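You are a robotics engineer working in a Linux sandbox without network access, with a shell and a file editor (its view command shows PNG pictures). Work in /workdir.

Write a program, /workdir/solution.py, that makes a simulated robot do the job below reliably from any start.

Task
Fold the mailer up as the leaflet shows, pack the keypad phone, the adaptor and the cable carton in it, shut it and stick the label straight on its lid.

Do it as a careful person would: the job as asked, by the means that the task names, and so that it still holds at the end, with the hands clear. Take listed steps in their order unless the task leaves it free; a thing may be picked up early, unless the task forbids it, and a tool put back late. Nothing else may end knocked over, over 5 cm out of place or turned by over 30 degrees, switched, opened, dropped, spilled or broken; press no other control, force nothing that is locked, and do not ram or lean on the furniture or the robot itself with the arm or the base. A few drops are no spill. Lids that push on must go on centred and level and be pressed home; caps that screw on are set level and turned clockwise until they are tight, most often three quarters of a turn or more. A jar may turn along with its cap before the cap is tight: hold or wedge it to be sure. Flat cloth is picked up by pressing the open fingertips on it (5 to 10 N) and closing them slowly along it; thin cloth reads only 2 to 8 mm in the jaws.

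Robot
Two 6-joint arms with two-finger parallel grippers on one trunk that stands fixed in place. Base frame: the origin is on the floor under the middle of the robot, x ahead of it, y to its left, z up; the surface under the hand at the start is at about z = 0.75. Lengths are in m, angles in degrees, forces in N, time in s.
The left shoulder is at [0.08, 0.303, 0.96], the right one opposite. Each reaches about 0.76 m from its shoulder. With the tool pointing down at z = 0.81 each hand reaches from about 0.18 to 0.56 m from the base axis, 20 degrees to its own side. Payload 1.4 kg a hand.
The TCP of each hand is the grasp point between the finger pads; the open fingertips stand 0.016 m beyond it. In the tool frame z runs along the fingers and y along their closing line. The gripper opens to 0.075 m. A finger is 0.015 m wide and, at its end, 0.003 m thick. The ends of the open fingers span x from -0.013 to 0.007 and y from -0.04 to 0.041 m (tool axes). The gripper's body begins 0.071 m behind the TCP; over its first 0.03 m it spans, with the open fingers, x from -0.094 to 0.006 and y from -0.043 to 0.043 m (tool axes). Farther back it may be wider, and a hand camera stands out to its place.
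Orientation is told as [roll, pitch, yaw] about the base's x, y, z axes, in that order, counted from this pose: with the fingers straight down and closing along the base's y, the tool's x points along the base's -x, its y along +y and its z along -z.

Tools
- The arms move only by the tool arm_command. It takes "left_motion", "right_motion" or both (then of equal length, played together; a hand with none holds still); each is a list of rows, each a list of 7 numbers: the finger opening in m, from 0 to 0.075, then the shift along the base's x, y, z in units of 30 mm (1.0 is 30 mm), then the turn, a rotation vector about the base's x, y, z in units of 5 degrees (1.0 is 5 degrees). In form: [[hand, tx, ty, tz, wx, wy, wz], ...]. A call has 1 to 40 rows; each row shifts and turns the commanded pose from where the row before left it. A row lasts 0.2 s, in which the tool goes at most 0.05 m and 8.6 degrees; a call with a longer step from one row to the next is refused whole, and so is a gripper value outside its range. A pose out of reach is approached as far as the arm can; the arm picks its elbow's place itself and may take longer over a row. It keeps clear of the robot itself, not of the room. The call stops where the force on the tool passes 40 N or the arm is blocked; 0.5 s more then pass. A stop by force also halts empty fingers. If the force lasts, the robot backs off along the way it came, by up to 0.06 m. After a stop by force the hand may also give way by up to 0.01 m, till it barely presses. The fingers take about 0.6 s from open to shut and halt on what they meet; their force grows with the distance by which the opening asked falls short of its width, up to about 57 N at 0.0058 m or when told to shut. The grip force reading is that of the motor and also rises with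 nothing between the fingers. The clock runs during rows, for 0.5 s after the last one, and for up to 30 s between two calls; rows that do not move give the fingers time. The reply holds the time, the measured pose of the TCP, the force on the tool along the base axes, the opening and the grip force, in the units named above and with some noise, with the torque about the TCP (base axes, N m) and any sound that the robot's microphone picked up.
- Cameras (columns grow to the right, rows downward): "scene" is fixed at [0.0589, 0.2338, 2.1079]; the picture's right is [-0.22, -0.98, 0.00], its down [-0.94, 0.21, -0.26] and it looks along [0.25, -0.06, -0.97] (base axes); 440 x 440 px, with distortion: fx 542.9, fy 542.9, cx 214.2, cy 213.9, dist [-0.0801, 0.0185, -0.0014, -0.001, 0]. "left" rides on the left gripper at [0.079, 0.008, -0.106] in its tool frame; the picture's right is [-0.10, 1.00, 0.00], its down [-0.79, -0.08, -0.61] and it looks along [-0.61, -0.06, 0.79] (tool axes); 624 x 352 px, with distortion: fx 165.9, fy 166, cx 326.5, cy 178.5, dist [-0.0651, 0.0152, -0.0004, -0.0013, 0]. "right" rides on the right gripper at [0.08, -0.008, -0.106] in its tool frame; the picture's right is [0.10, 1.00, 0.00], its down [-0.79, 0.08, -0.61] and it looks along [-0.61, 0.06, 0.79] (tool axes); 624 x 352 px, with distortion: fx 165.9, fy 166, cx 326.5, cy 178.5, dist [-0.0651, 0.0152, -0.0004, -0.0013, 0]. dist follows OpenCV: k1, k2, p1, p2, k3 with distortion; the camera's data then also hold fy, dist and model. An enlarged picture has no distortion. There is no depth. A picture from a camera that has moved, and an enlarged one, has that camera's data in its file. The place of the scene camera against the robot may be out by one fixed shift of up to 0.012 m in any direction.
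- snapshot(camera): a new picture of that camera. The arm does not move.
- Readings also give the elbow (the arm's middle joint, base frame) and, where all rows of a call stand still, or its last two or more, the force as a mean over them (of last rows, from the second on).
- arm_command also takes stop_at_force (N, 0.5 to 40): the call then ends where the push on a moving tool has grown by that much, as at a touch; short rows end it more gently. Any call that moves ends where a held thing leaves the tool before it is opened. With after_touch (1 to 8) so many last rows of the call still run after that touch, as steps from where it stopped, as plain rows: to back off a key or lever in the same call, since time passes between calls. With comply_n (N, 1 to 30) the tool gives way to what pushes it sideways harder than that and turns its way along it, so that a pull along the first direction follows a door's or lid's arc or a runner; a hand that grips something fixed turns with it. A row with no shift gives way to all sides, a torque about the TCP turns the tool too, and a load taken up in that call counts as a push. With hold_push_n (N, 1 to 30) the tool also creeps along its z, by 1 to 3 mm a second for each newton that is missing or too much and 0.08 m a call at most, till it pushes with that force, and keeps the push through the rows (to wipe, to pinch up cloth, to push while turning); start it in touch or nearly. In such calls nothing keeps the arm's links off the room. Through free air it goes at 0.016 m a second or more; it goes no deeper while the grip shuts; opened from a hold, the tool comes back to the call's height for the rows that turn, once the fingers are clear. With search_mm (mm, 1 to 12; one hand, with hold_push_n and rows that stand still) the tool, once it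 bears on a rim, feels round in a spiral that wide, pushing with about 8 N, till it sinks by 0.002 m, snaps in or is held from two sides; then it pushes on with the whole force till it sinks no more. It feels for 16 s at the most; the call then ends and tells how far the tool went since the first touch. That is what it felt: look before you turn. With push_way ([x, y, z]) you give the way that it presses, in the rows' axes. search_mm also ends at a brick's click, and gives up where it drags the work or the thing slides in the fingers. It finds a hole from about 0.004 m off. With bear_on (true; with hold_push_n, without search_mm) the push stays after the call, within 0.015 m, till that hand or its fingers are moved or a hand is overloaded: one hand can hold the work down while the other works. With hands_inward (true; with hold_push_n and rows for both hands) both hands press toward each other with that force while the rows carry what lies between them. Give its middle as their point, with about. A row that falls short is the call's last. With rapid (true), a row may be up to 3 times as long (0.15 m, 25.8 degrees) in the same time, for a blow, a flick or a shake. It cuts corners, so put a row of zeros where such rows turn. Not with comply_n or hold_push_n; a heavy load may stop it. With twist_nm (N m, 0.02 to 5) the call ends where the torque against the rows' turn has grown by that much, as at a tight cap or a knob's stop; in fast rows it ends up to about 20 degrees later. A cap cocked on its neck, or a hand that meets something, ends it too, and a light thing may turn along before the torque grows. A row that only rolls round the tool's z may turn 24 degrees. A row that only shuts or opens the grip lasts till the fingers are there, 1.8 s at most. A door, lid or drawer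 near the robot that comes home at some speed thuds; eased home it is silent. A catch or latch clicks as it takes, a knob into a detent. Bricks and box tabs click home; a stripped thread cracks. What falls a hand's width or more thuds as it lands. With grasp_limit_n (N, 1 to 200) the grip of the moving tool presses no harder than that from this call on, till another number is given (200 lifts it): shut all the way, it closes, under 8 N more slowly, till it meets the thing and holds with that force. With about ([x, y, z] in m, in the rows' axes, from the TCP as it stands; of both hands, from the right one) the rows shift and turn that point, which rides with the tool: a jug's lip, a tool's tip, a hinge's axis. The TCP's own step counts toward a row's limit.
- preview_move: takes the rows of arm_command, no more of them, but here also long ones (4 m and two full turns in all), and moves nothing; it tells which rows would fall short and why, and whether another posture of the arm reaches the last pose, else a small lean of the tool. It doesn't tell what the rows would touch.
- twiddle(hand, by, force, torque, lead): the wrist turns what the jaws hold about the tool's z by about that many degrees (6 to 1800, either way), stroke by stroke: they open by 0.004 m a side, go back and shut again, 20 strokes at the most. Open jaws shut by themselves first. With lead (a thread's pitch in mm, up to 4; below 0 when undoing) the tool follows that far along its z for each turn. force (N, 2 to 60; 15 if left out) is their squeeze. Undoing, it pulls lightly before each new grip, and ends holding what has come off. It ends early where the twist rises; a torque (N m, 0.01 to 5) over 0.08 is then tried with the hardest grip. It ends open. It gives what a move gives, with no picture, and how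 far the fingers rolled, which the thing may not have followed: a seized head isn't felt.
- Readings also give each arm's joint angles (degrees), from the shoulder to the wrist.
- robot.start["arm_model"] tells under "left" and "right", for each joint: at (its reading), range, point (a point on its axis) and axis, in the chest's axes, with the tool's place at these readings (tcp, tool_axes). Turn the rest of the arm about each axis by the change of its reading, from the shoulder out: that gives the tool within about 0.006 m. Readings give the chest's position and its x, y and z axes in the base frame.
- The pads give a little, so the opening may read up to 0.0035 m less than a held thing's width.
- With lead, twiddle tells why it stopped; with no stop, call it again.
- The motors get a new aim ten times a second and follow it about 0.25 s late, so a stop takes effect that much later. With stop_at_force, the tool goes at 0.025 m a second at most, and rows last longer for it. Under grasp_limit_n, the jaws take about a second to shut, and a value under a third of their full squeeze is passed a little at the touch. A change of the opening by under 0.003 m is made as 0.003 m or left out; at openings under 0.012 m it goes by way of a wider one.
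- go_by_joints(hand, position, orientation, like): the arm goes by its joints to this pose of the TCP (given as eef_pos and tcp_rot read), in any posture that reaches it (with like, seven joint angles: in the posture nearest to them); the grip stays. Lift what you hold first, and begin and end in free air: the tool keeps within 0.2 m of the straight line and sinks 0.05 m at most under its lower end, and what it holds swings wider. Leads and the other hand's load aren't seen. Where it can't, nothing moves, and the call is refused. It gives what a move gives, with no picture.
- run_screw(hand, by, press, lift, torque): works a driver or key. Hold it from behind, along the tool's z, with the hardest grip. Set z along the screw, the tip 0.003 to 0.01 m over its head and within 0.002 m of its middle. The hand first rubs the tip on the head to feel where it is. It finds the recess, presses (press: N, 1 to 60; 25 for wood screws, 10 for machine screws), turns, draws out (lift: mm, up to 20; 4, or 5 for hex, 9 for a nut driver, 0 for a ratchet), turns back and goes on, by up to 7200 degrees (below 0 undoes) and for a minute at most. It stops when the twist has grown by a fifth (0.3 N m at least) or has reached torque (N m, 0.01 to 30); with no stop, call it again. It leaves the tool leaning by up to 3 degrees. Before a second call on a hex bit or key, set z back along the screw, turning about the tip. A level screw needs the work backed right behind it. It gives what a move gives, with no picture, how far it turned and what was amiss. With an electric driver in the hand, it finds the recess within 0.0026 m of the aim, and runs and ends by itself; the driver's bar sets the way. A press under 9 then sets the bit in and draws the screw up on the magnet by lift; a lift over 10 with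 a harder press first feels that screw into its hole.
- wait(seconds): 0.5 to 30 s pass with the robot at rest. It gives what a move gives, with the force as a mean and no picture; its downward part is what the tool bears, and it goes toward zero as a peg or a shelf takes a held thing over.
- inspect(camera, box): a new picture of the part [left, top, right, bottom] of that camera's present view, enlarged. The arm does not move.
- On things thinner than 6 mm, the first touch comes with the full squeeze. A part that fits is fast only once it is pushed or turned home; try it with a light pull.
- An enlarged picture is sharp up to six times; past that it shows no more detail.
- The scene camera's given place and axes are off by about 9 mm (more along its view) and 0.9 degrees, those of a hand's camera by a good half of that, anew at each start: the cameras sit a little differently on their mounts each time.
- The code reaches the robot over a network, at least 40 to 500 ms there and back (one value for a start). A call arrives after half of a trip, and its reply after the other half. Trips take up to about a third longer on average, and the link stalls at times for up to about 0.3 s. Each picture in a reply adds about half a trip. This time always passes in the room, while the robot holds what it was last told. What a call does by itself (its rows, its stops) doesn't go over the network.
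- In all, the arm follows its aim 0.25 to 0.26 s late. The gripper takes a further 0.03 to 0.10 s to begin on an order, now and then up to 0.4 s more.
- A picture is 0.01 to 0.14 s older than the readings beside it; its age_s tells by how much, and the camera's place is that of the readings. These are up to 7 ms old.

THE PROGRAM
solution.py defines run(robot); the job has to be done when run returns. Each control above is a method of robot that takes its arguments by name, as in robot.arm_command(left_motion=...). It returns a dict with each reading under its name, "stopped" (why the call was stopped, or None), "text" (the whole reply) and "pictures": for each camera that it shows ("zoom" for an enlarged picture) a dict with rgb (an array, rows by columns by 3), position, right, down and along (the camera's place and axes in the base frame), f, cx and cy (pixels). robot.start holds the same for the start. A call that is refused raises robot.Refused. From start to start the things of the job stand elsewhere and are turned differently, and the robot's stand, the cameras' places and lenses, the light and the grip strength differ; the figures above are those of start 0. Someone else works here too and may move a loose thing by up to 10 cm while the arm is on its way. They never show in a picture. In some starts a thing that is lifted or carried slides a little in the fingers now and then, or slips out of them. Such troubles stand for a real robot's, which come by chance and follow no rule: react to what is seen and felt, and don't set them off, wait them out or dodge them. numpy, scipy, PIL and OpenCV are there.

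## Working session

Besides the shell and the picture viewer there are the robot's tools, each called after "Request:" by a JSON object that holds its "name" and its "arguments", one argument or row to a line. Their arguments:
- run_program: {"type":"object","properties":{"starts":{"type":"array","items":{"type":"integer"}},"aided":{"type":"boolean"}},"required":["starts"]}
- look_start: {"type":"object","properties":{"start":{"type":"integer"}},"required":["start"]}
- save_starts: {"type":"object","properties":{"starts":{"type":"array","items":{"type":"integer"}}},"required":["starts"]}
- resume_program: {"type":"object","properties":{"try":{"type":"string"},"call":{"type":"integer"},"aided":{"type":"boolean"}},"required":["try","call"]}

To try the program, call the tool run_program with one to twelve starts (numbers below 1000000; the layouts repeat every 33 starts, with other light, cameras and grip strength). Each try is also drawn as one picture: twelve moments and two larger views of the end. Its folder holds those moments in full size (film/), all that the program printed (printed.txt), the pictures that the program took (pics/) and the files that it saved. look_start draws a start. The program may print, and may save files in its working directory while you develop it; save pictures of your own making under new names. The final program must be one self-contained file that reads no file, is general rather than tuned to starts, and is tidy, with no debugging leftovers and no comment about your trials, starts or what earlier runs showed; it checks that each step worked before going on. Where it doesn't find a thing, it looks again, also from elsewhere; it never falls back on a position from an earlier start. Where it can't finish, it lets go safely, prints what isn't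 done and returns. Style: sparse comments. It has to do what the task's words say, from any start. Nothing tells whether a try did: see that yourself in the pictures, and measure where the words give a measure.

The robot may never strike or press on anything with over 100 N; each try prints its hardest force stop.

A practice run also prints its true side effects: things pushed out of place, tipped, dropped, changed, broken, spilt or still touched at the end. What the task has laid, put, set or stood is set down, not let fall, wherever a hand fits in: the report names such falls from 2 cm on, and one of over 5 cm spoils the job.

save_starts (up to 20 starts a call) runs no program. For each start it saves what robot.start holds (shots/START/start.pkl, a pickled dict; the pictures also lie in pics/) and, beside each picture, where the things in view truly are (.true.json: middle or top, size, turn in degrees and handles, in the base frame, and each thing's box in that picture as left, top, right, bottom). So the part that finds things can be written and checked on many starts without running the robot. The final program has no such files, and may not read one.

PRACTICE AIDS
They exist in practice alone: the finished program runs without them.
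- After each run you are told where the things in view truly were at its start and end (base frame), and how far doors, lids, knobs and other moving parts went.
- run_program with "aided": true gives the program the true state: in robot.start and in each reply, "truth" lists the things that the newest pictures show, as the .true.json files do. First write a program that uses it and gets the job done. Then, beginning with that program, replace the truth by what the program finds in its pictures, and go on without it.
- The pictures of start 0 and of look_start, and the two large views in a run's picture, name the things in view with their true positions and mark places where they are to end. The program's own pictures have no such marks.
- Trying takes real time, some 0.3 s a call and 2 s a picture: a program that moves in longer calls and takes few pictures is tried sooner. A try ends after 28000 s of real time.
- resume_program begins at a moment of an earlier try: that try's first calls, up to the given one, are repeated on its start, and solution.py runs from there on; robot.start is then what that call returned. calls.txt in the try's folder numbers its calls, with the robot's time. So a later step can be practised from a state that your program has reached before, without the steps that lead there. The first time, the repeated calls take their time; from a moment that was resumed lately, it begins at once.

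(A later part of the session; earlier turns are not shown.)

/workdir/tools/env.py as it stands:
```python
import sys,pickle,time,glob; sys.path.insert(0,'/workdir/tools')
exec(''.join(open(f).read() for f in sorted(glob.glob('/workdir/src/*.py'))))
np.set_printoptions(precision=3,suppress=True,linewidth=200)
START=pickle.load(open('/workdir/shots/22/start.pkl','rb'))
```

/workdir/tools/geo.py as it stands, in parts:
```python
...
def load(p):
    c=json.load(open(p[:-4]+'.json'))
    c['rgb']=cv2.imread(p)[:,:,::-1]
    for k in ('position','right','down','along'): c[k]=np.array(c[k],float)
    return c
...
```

View /workdir/view/lay0.png

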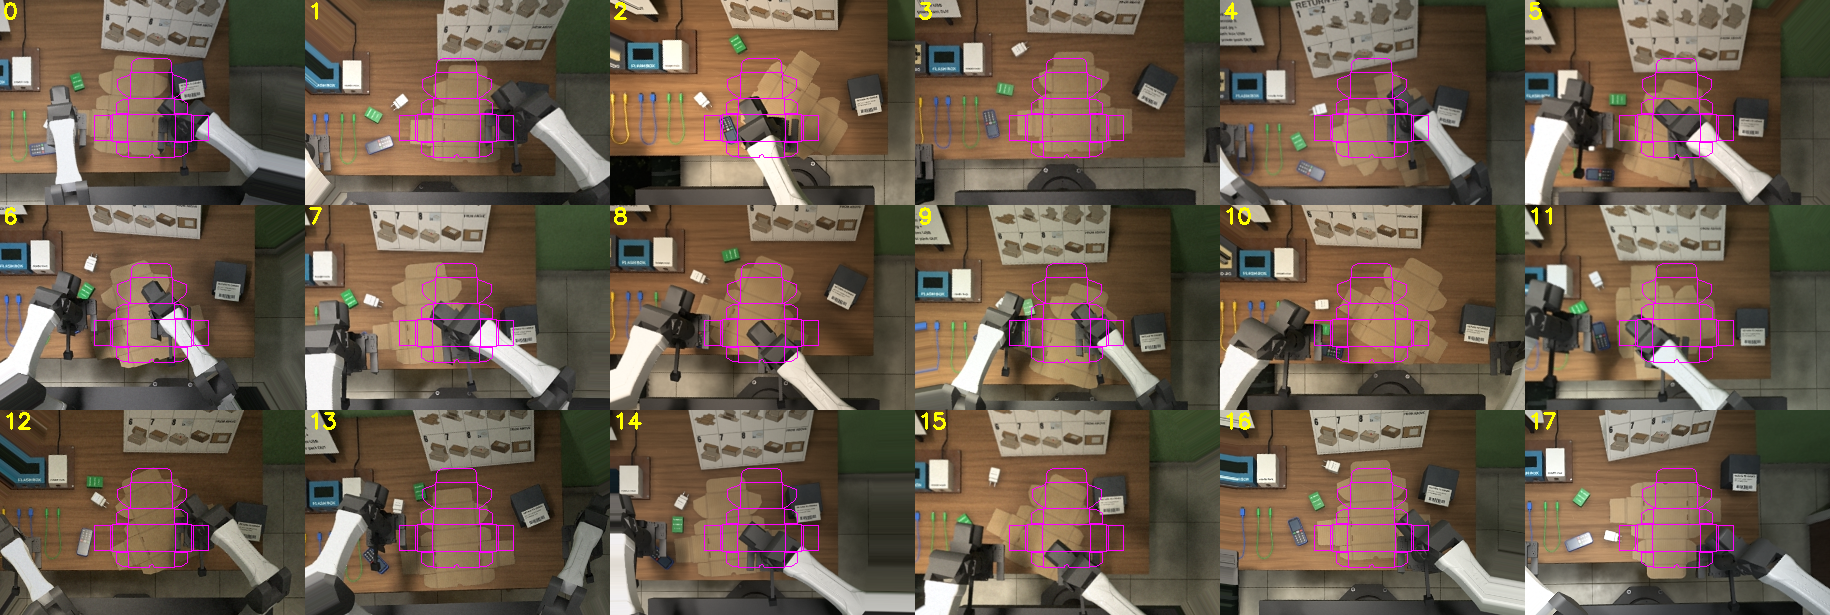

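View /workdir/view/lay1.png

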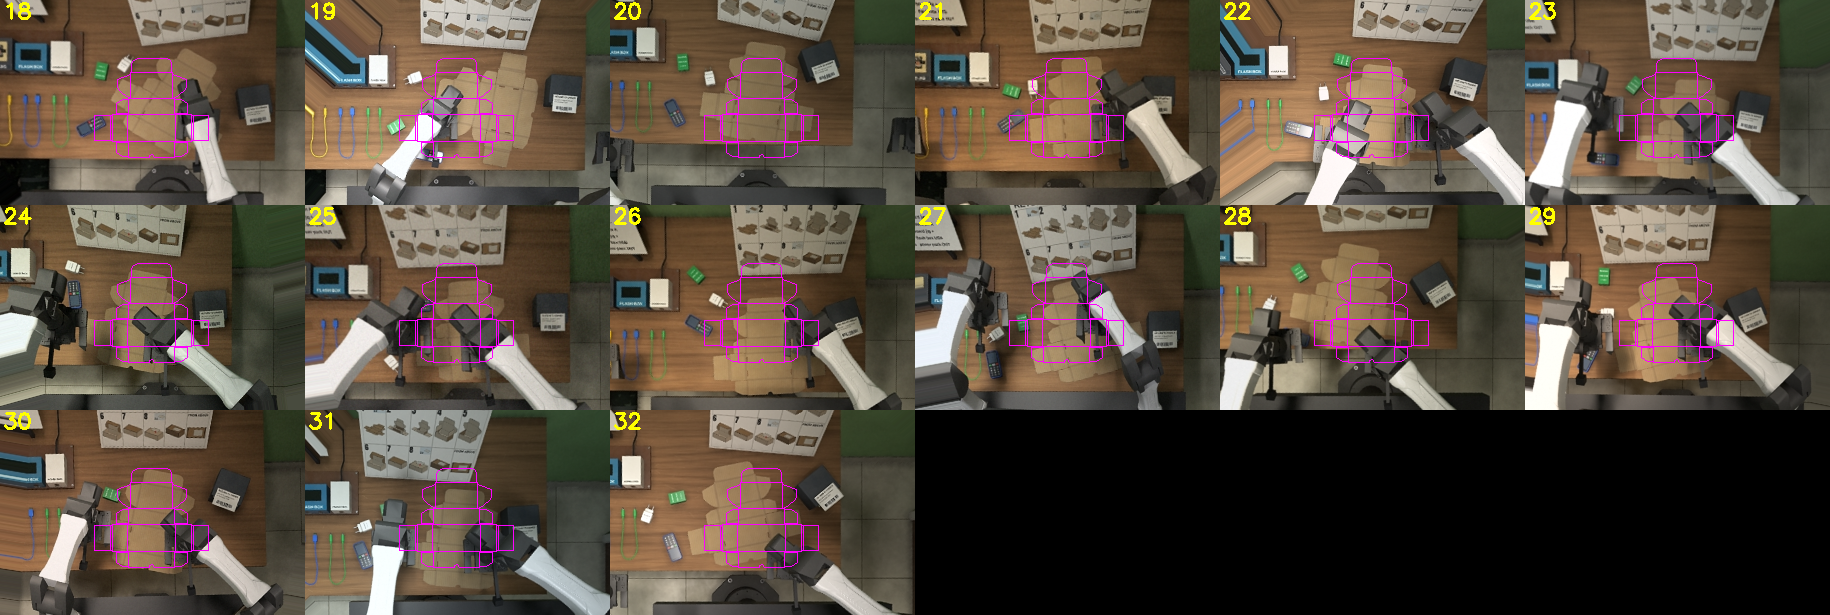

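```bash
cd /workdir
python3 - <<'P'
import pickle,numpy as np
np.set_printoptions(precision=2,suppress=True,linewidth=200)
for i in range(33):
    s=pickle.load(open(f'shots/{i}/start.pkl','rb')); p=s['pictures']['scene']
    print(i,np.array(s['left_eef_pos']),np.round(s['left_tcp_rot']),np.array(s['right_eef_pos']),np.round(s['right_tcp_rot']),np.array(p['position']),round(p['f']),p['rgb'].shape[:2])
P
cat tools/t_body2.py
```

```text
0 [0.29 0.34 0.96] [ 0.  0. -0.] [ 0.27 -0.02  0.97] [1. 0. 0.] [0.06 0.23 2.11] 543 (440, 440)
1 [0.23 0.5  1.02] [1. 0. 0.] [ 0.32 -0.09  0.97] [1. 0. 0.] [0.16 0.22 1.8 ] 416 (440, 440)
2 [0.27 0.45 1.02] [ 1. -0.  0.] [ 0.31 -0.12  0.97] [1. 0. 0.] [ 0.34 -0.32  1.79] 377 (440, 440)
3 [0.24 0.49 1.  ] [1. 0. 0.] [ 0.28 -0.43  1.  ] [-0.  0. -0.] [0.31 0.11 1.86] 315 (440, 440)
4 [0.25 0.48 0.99] [1. 0. 0.] [ 0.32 -0.11  0.97] [-1.  0.  0.] [0.09 0.01 2.12] 475 (440, 440)
5 [0.31 0.25 0.97] [ 0. -0.  0.] [ 0.27 -0.03  0.97] [ 0. -1.  0.] [ 0.2  -0.03  1.77] 337 (440, 440)
6 [0.34 0.2  0.97] [ 0. -0. -0.] [ 0.32 -0.09  0.97] [-0. -0.  0.] [ 0.15 -0.19  2.08] 549 (440, 440)
7 [0.24 0.31 1.02] [ 0.  0. -0.] [0.27 0.02 0.97] [1. 0. 0.] [0.17 0.09 1.76] 378 (440, 440)
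8 [0.34 0.2  0.96] [0. 0. 0.] [ 0.26 -0.07  0.97] [ 0. -0.  0.] [ 0.26 -0.07  1.77] 368 (440, 440)
9 [0.34 0.19 0.97] [1. 1. 0.] [ 0.32 -0.09  0.97] [0. 0. 0.] [ 0.15 -0.04  2.12] 549 (440, 440)
10 [0.3  0.14 1.03] [-1. -0. -0.] [ 0.26 -0.47  0.96] [-1.  0. -0.] [ 0.29 -0.19  1.8 ] 353 (440, 440)
11 [0.32 0.23 1.02] [ 0. -0. -0.] [ 0.27 -0.02  0.97] [0. 0. 0.] [ 0.25 -0.15  1.78] 332 (440, 440)
12 [0.25 0.47 0.96] [1. 0. 0.] [ 0.32 -0.09  0.97] [-0. -0.  0.] [0.11 0.25 2.13] 533 (440, 440)
13 [0.34 0.2  0.97] [-1. -0.  0.] [ 0.29 -0.42  0.96] [-0.  0. -0.] [ 0.01 -0.22  2.09] 549 (440, 440)
14 [0.31 0.38 0.96] [-0.  0. -1.] [0.27 0.01 0.97] [0. 0. 0.] [0.25 0.09 1.76] 461 (440, 440)
15 [0.29 0.27 1.01] [ 0.  0. -0.] [ 0.27 -0.01  0.97] [ 0. -0.  0.] [ 0.33 -0.    1.75] 372 (440, 440)
16 [0.24 0.49 0.96] [1. 0. 0.] [ 0.26 -0.09  1.  ] [ 1. -0.  0.] [0.23 0.08 1.78] 443 (440, 440)
17 [0.27 0.58 0.96] [1. 0. 0.] [ 0.27 -0.05  0.97] [0. 0. 0.] [0.24 0.32 1.78] 363 (440, 440)
18 [0.27 0.46 1.  ] [0. 0. 0.] [ 0.35 -0.19  0.97] [ 0. -1.  0.] [ 0.3  -0.21  1.85] 357 (440, 440)
19 [0.32 0.09 0.97] [ 0. -0.  0.] [ 0.24 -0.48  0.96] [-1.  0. -0.] [0.17 0.11 2.11] 515 (440, 440)
20 [0.22 0.51 0.96] [1. 0. 0.] [ 0.29 -0.41  0.99] [-0.  0. -0.] [0.24 0.09 1.85] 344 (440, 440)
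21 [0.27 0.46 1.  ] [ 1. -0.  0.] [ 0.31 -0.13  0.97] [ 0. -2.  0.] [0.17 0.01 1.79] 314 (440, 440)
22 [0.29 0.17 1.02] [ 0. -1. -0.] [ 0.32 -0.09  0.97] [ 0. -0.  0.] [0.3  0.23 1.75] 414 (440, 440)
23 [0.37 0.23 0.96] [ 0. -0. -0.] [ 0.27 -0.06  1.01] [ 0. -1.  0.] [ 0.23 -0.    1.79] 369 (440, 440)
24 [0.31 0.25 1.02] [ 0. -1.  0.] [ 0.27 -0.03  0.97] [-0. -0.  0.] [ 0.2  -0.03  1.76] 459 (440, 440)
25 [0.31 0.12 0.97] [-1.  0. -0.] [ 0.25 -0.1   1.01] [1. 0. 0.] [ 0.17 -0.08  1.73] 364 (440, 440)
26 [0.24 0.5  1.01] [1. 0. 0.] [ 0.31 -0.11  0.97] [0. 0. 0.] [0.23 0.01 1.8 ] 324 (440, 440)
27 [0.35 0.23 1.  ] [ 0.  0. -0.] [ 0.32 -0.1   0.97] [-0. -0.  0.] [-0.02 -0.13  2.09] 549 (440, 440)
28 [0.3  0.26 0.97] [ 0. -0. -0.] [ 0.27 -0.04  0.97] [-0. -0.  0.] [0.35 0.   1.77] 356 (440, 440)
29 [0.29 0.27 1.01] [-0.  0. -0.] [ 0.27 -0.03  0.97] [ 0. -0.  0.] [0.14 0.07 1.78] 407 (440, 440)
30 [0.34 0.21 0.97] [ 0. -0. -0.] [ 0.26 -0.09  1.02] [-0. -0.  0.] [0.1  0.05 2.08] 549 (440, 440)
31 [0.29 0.26 0.99] [-0. -0.  0.] [ 0.27 -0.01  0.97] [ 0. -0.  0.] [0.23 0.24 1.76] 373 (440, 440)
32 [0.19 0.53 0.96] [1. 0. 0.] [ 0.27 -0.01  0.97] [1. 0. 0.] [0.32 0.21 1.82] 338 (440, 440)
exec(open('/workdir/tools/env.py').read())
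out=pickle.load(open('/workdir/runs/020_start22/prev.pkl','rb'))
a=Arm('right',START)
y=np.array(['short' in t for *_,t in out]); p=np.array([o[0] for o in out]); R=np.array([o[1] for o in out]); Q=np.array([o[2] for o in out])
W=np.array([a.forward(q)[3][3:5] for q in Q])
def parts(x):
    C=np.stack([p+R@vec(x[2],0,x[3]),p+R@vec(x[5],0,x[6]),W[:,1]],1); r=vec(x[4],x[7],x[8])
    e=C[...,[0,2]]-x[:2]; d=np.linalg.norm(np.maximum(e,0),axis=-1)+np.minimum(e.max(-1),0)-r
    return np.c_[d,(x[9]-Q[:,2])*0.2]
from scipy.optimize import differential_evolution as de
r=de(lambda x:np.log1p(np.logaddexp(0,np.where(y,1,-1)*parts(x).min(1)/0.002)).sum(),[(.1,.18),(.8,.94),(0.03,0.12),(-.16,-.08),(0.01,.08),(-.08,0),(-.16,-.05),(.02,.09),(.0,.08),(2.4,3.1)],seed=0,maxiter=400)
d=parts(r.x); w=(d.min(1)<0)!=y
print(r.x,r.fun,w.sum(),np.bincount(d.argmin(1)[y]))
for i in np.nonzero(w)[0]: print(y[i],d[i]*1000,np.degrees(Q[i]).round())
```

```bash
cd /workdir && ls -la . src tools && wc -l src/*.py dev.py
```

```text
.:
total 148
drwxr-xr-x 10 agent agent  4096 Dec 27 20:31 .
drwxr-xr-x 22 root  root   4096 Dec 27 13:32 ..
drwxr-xr-x  2 agent agent  4096 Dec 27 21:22 __pycache__
-rwxr-xr-x  1 agent agent   771 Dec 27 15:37 build.sh
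-rw-r--r--  1 agent agent  4773 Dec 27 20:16 dev.py
-rw-r--r--  1 agent agent   827 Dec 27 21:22 exp.py
-rw-r--r--  1 agent agent  4190 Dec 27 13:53 lib.py
drwxr-xr-x  2 agent agent  4096 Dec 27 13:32 pics
drwxr-xr-x 80 agent agent  4096 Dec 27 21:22 runs
drwxr-xr-x 35 agent agent  4096 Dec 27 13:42 shots
-rw-r--r--  1 agent agent 66426 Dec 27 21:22 solution.py
drwxr-xr-x  2 agent agent  4096 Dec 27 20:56 src
drwxr-xr-x  3 agent agent  4096 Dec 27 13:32 start0
drwxr-xr-x  2 agent agent  4096 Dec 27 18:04 tools
drwxr-xr-x  2 agent agent  4096 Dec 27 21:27 view

src:
total 76
drwxr-xr-x  2 agent agent  4096 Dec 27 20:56 .
drwxr-xr-x 10 agent agent  4096 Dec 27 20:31 ..
-rw-r--r--  1 agent agent 12073 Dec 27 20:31 a_core.py
-rw-r--r--  1 agent agent 10673 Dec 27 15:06 b_see.py
-rw-r--r--  1 agent agent  6713 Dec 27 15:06 c_eyes.py
-rw-r--r--  1 agent agent  4135 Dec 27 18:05 d_job.py
-rw-r--r--  1 agent agent 13991 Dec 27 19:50 e_fold.py
-rw-r--r--  1 agent agent  4476 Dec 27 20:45 f_shut.py
-rw-r--r--  1 agent agent  1311 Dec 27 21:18 h_label.py

tools:
total 68
drwxr-xr-x  2 agent agent 4096 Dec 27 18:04 .
drwxr-xr-x 10 agent agent 4096 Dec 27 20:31 ..
-rw-r--r--  1 agent agent 3944 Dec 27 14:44 calib.py
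-rw-r--r--  1 agent agent 2203 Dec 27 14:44 calib2.py
-rw-r--r--  1 agent agent 3230 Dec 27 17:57 chk.py
-rw-r--r--  1 agent agent  264 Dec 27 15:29 env.py
-rw-r--r--  1 agent agent 1049 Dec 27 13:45 geo.py
-rw-r--r--  1 agent agent  554 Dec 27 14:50 layouts.py
-rw-r--r--  1 agent agent  958 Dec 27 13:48 mont.py
-rw-r--r--  1 agent agent  427 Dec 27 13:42 montage.py
-rw-r--r--  1 agent agent 3381 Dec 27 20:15 opt.py
-rw-r--r--  1 agent agent 1007 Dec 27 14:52 t_blank.py
-rw-r--r--  1 agent agent 1943 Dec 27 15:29 t_body.py
-rw-r--r--  1 agent agent  980 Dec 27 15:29 t_body2.py
-rw-r--r--  1 agent agent  554 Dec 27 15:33 t_fric.py
-rw-r--r--  1 agent agent  876 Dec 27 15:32 t_stiff.py
-rw-r--r--  1 agent agent  872 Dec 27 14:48 tips.py
  304 src/a_core.py
  226 src/b_see.py
  124 src/c_eyes.py
   87 src/d_job.py
  236 src/e_fold.py
   76 src/f_shut.py
   32 src/h_label.py
  124 dev.py
 1209 total
```

```bash
cd /workdir && cat src/a_core.py
```

```text
"""Folds a roll-end mailer, packs three things in it, shuts it and labels it.

Lengths are in metres and angles in degrees. The mailer's frame has its origin on the bench under
the middle of the floor panel, u towards the lid, v to the left and z up.
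"""
import copy

import cv2
import numpy as np
from scipy.ndimage import map_coordinates
from scipy.optimize import least_squares
from scipy.spatial.transform import Rotation

BENCH = 0.75
HANDS = ("left", "right")
SIDE = {"left": 1, "right": -1}
OTHER = {"left": "right", "right": "left"}
DOWN = np.diag([-1.0, 1.0, -1.0])
OPEN = 0.075
TIP = 0.016


class Trouble(Exception):
    """A step could not be finished."""


def vec(*a):
    return np.array(a, float)


def unit(a):
    return a / np.linalg.norm(a)


def cross(a, b):
    return vec(a[1] * b[2] - a[2] * b[1], a[2] * b[0] - a[0] * b[2], a[0] * b[1] - a[1] * b[0])


def expm(w):
    return cv2.Rodrigues(np.asarray(w, float))[0]


def logm(R):
    return Rotation.from_matrix(R).as_rotvec()


def rx(a):
    return expm((np.radians(a), 0, 0))


def ry(a):
    return expm((0, np.radians(a), 0))


def rz(a):
    return expm((0, 0, np.radians(a)))


def sin(a):
    return np.sin(np.radians(a))


def cos(a):
    return np.cos(np.radians(a))


def wrap(a, period=360):
    return (a + period / 2) % period - period / 2


class Pose:
    """A place and orientation of the TCP, the finger opening, and the force and moment that the hand exerts."""

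    def __init__(self, p, R, w, load=(0,) * 6):
        self.p, self.R, self.w, self.load = p, R, w, vec(*load)

    def point(self, x=0.0, y=0.0, z=TIP):
        return self.p + self.R @ vec(x, y, z)

    def shifted(self, d):
        return Pose(self.p + d, self.R, self.w, self.load)

    def opened(self, w):
        return Pose(self.p, self.R, w, self.load)

    def pushing(self, force, point=(0, 0, TIP)):
        return Pose(self.p, self.R, self.w, self.load + np.r_[force, cross(self.R @ vec(*point), force)])

    def towards(self, other, s):
        turn = expm(s * logm(other.R @ self.R.T))
        return Pose(self.p + s * (other.p - self.p), turn @ self.R, self.w + s * (other.w - self.w),
                    self.load + s * (other.load - self.load))


class Frame:
    """A place and heading on the bench."""

    def __init__(self, x, y, yaw):
        self.o, self.yaw, self.R = vec(x, y, BENCH), yaw, rz(yaw)

    def out(self, p):
        return np.asarray(p, float) @ self.R.T + self.o

    def into(self, p):
        return (np.asarray(p, float) - self.o) @ self.R

    def pose(self, p, turn, w, point=(0, 0, TIP), push=(0, 0, 0)):
        """The pose, turned so from pointing down, that puts this point of the tool at p."""
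        R = self.R @ turn @ DOWN
        return Pose(self.out(p) - R @ vec(*point), R, w).pushing(self.R @ push, point)

    def swung(self, pose, pivot, turn):
        pivot, turn = self.out(pivot), self.R @ turn @ self.R.T
        return Pose(pivot + turn @ (pose.p - pivot), turn @ pose.R, pose.w, pose.load)


class Arm:
    """Kinematics of one arm, and a linear model of how far it truly lies from its readings."""

    JOINTS = [0, 1, 3, 4, 5, 6]
    # joint zeros, sag, shift and tilt of the mount, link lengths, then the camera's shift and turn
    MEAN = vec(*[0] * 6, 0.0005, 0.002, 0.007, 0.008, *[0] * 13)
    SPREAD = vec(*[0.012] * 3, *[0.04] * 3, 0.001, 0.002, 0.005, 0.01, *[0.004] * 3, 0.004, 0.004,
                 0.002, 0.002, *[0.004] * 3, *[0.006] * 3)
    STIFFNESS = vec(68, 68, 68, 11, 11, 10)
    FRICTION = np.radians([0.17, 0.72, 0.52, 0.42, 0.33, 0.33])
    DROOP = np.radians([0, 0, -0.28, 0.12, 0, 0])
    REVERSAL = np.radians([0.1, 0.15, 0.15, 0.3, 0.3, 0.3])

    def __init__(self, name, start):
        model = start["arm_model"][name]
        chest = vec(*start["chest position"])
        self.name = name
        self.zero = np.radians(model["at"])[self.JOINTS]
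        self.limits = np.radians(model["range"])[self.JOINTS]
        self.points = np.array(model["point"])[self.JOINTS] + chest
        self.axes = np.array([unit(vec(*model["axis"][j])) for j in self.JOINTS])
        self.tcp = vec(*model["tcp"]) + chest
        self.tool = Rotation.from_matrix(np.array(model["tool_axes"]).T).as_matrix()
        self.errors = self.MEAN.copy()
        self.read(start)
        self.restart(self.reading.w)

    def restart(self, w):
        """Takes the measured pose for the commanded one, as the robot does after a stop."""
        self.command, self.aim = self.reading.opened(w), self.actual.opened(w)
        self.wanted, self.heading, self.bias = self.q, np.zeros(6), np.zeros(3)

    def read(self, reply):
        n = self.name
        R = Rotation.from_euler("xyz", reply[n + "_tcp_rot"], degrees=True).as_matrix() @ DOWN
        self.reading = Pose(vec(*reply[n + "_eef_pos"]), R, float(np.clip(reply[n + "_width"], 0, OPEN)))
        self.q = np.radians(reply[n + "_joint angles"])[self.JOINTS]
        self.force = vec(*reply[n + "_contact_force"])

    def forward(self, q):
        R, t, axes, points = np.eye(3), np.zeros(3), [], []
        for axis, point, angle in zip(self.axes, self.points, q - self.zero):
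            axes.append(R @ axis)
            points.append(R @ point + t)
            turn = expm(axis * angle)
            t = t + R @ (point - turn @ point)
            R = R @ turn
        p, axes, points = R @ self.tcp + t, np.array(axes), np.array(points)
        return p, R @ self.tool, np.vstack([np.cross(axes, p - points).T, axes.T]), points

    def inverse(self, pose, q):
        """Joint angles for a pose, and how far they miss it."""
        for _ in range(30):
            p, R, J, _ = self.forward(q)
            e = np.r_[pose.p - p, 0.2 * logm(pose.R @ R.T)]
            if np.linalg.norm(e) < 2e-4:
                break
            J[3:] *= 0.2
            step = J.T @ np.linalg.solve(J @ J.T + 1e-5 * np.eye(6), e)
            q = q + step / max(1.0, abs(step).max() / 0.4)
            q = np.clip(q, self.limits[:, 0] + 0.04, self.limits[:, 1] - 0.04)
            q[2] = max(q[2], 0.6)
        return q, np.linalg.norm(e)

    def error_terms(self, q):
        """The TCP's shift and turn for one unit of each of the arm's own errors."""
        p, R, J, pts = self.forward(q)
        masses = [(pts[1:3].mean(0), 1.2, 1), (pts[2:4].mean(0), 1.0, 2), (pts[3], 0.8, 3),
                  (p + R @ vec(-0.04, 0, -0.1), 0.7, 5)]
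        load = [sum(cross(c - pts[j], (0, 0, -9.8 * m)) @ J[3:, j] for c, m, last in masses if last >= j)
                for j in range(1, 5)]
        shifts = [np.r_[d, 0, 0, 0] for d in np.eye(3)]
        tilts = [np.r_[cross(a, p - pts[0]), a] for a in np.eye(3)[:2]]
        links = [np.r_[unit(pts[j + 1] - pts[j]), 0, 0, 0] for j in (1, 2)]
        return np.column_stack([J, J[:, 1:5] * load, *shifts, *tilts, *links])

    def corrected(self, pose, q, sign=1):
        e = sign * self.error_terms(q) @ self.errors[:-6]
        return Pose(pose.p + e[:3], expm(e[3:]) @ pose.R, pose.w)

    @property
    def actual(self):
        return self.corrected(self.reading, self.q)

    def reaches(self, *poses):
        q = self.q
        for pose in poses:
            q, miss = self.inverse(pose, q)
            if miss > 0.002:
                return False
        return True

    @property
    def lag(self):
        return self.aim.point() - self.actual.point()

    def lean_in(self, most):
        """Adds the push that makes up for the lag, up to so many newtons in the soft directions."""
        _, R, J, _ = self.forward(self.q)
        J = J[:3] + np.cross(J[3:].T, TIP * R[:, 2]).T
        give, ways = np.linalg.eigh(J / self.STIFFNESS @ J.T)
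        most = np.maximum(most, 0.004 / give)
        self.bias = ways @ np.clip(self.bias @ ways + 0.75 * (self.lag @ ways) / give, -most, most)

    def rows(self, way):
        """Command rows that lead the soft joints by their friction and by the push that is wanted."""
        q, rows = self.q, []
        for k, pose in enumerate(way):
            q, _ = self.inverse(pose, q)
            q, _ = self.inverse(self.corrected(pose, q, -1), q)
            wanted = q + self.forward(q)[2].T @ pose.pushing(self.bias).load / self.STIFFNESS
            self.heading = np.clip(self.heading + (wanted - self.wanted) / self.REVERSAL, -1, 1)
            self.wanted = wanted
            p, R = self.forward(wanted + self.FRICTION * self.heading + self.DROOP)[:2]
            while True:
                shift, turn = p - self.command.p, logm(R @ self.command.R.T)
                s = 1 / max(1.0, np.linalg.norm(shift) / 0.049, np.linalg.norm(turn) / np.radians(8.5))
                w = float(np.clip(pose.w, 0, OPEN))
                rows.append([w, *(s * shift / 0.03).tolist(), *(s * np.degrees(turn) / 5).tolist()])
                self.command = Pose(self.command.p + s * shift, expm(s * turn) @ self.command.R, w)
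                if s == 1 or k < len(way) - 1:
                    break
        self.aim = way[-1]
        return rows


class Rig:
    """Moves the two arms along paths that are given in true coordinates."""

    def __init__(self, robot):
        self.robot = robot
        self.arm = {h: Arm(h, robot.start) for h in HANDS}
        self.reply = robot.start

    def call(self, **arguments):
        self.reply = self.robot.arm_command(**arguments)
        for arm in self.arm.values():
            arm.read(self.reply)
        return self.reply["stopped"]

    @property
    def slipped(self):
        return "left the tool" in (self.reply.get("stopped") or "")

    def move(self, step=0.02, turn=6.0, rest=0, options=None, **paths):
        """Goes through the poses given for each hand; says whether it got to the end."""
        paths = {h: list(p) if isinstance(p, (list, tuple)) else [p] for h, p in paths.items()}
        ways = {h: [self.arm[h].aim] for h in paths}
        for k in range(max(map(len, paths.values()))):
            legs = {h: (ways[h][-1], p[min(k, len(p) - 1)]) for h, p in paths.items()}
            n = int(np.ceil(max(max(np.linalg.norm(b.p - a.p) / step, abs(b.w - a.w) / max(step, 0.006),
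                                    np.degrees(np.linalg.norm(logm(b.R @ a.R.T))) / turn,
                                    np.linalg.norm(b.load - a.load) / 6, 1)
                                for a, b in legs.values())))
            for h, (a, b) in legs.items():
                ways[h] += [a.towards(b, (i + 1) / n) for i in range(n)]
        rows = {h: self.arm[h].rows(way[1:] + way[-1:] * rest) for h, way in ways.items()}
        length = max(map(len, rows.values()))
        rows = {h: r + [[r[-1][0], 0, 0, 0, 0, 0, 0]] * (length - len(r)) for h, r in rows.items()}
        for i in range(0, length, 40):
            stopped = self.call(**{h + "_motion": r[i:i + 40] for h, r in rows.items()}, **options or {})
            short = [h for h in paths if f"{h} hand out of reach" in self.reply["text"]]
            for h in HANDS if stopped else paths if short and i + 40 < length else short:
                self.arm[h].restart(rows[h][i:i + 40][-1][0] if h in rows else self.arm[h].aim.w)
            if stopped or short:
                return False
        return True

    def follow(self, hand, poses, step=0.01, most=4.0, within=0.002, gate=1.0):
        """Goes through the poses, making up for light loads as they show; says whether it got there."""
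        arm = self.arm[hand]
        for pose in poses:
            for _ in range(4):
                if not self.move(step, **{hand: pose}) and not self.slipped:
                    return False
                lag = np.linalg.norm(arm.lag)
                if pose is poses[-1] and lag < within:
                    return True
                arm.lean_in(most)
                if pose is not poses[-1] and lag < gate:
                    break
        return lag < 3 * within

    def relax(self, hand):
        self.arm[hand].bias = np.zeros(3)

    def nudge(self, hand, shift, step=0.01):
        return self.move(step, **{hand: self.arm[hand].aim.shifted(vec(*shift))})
```

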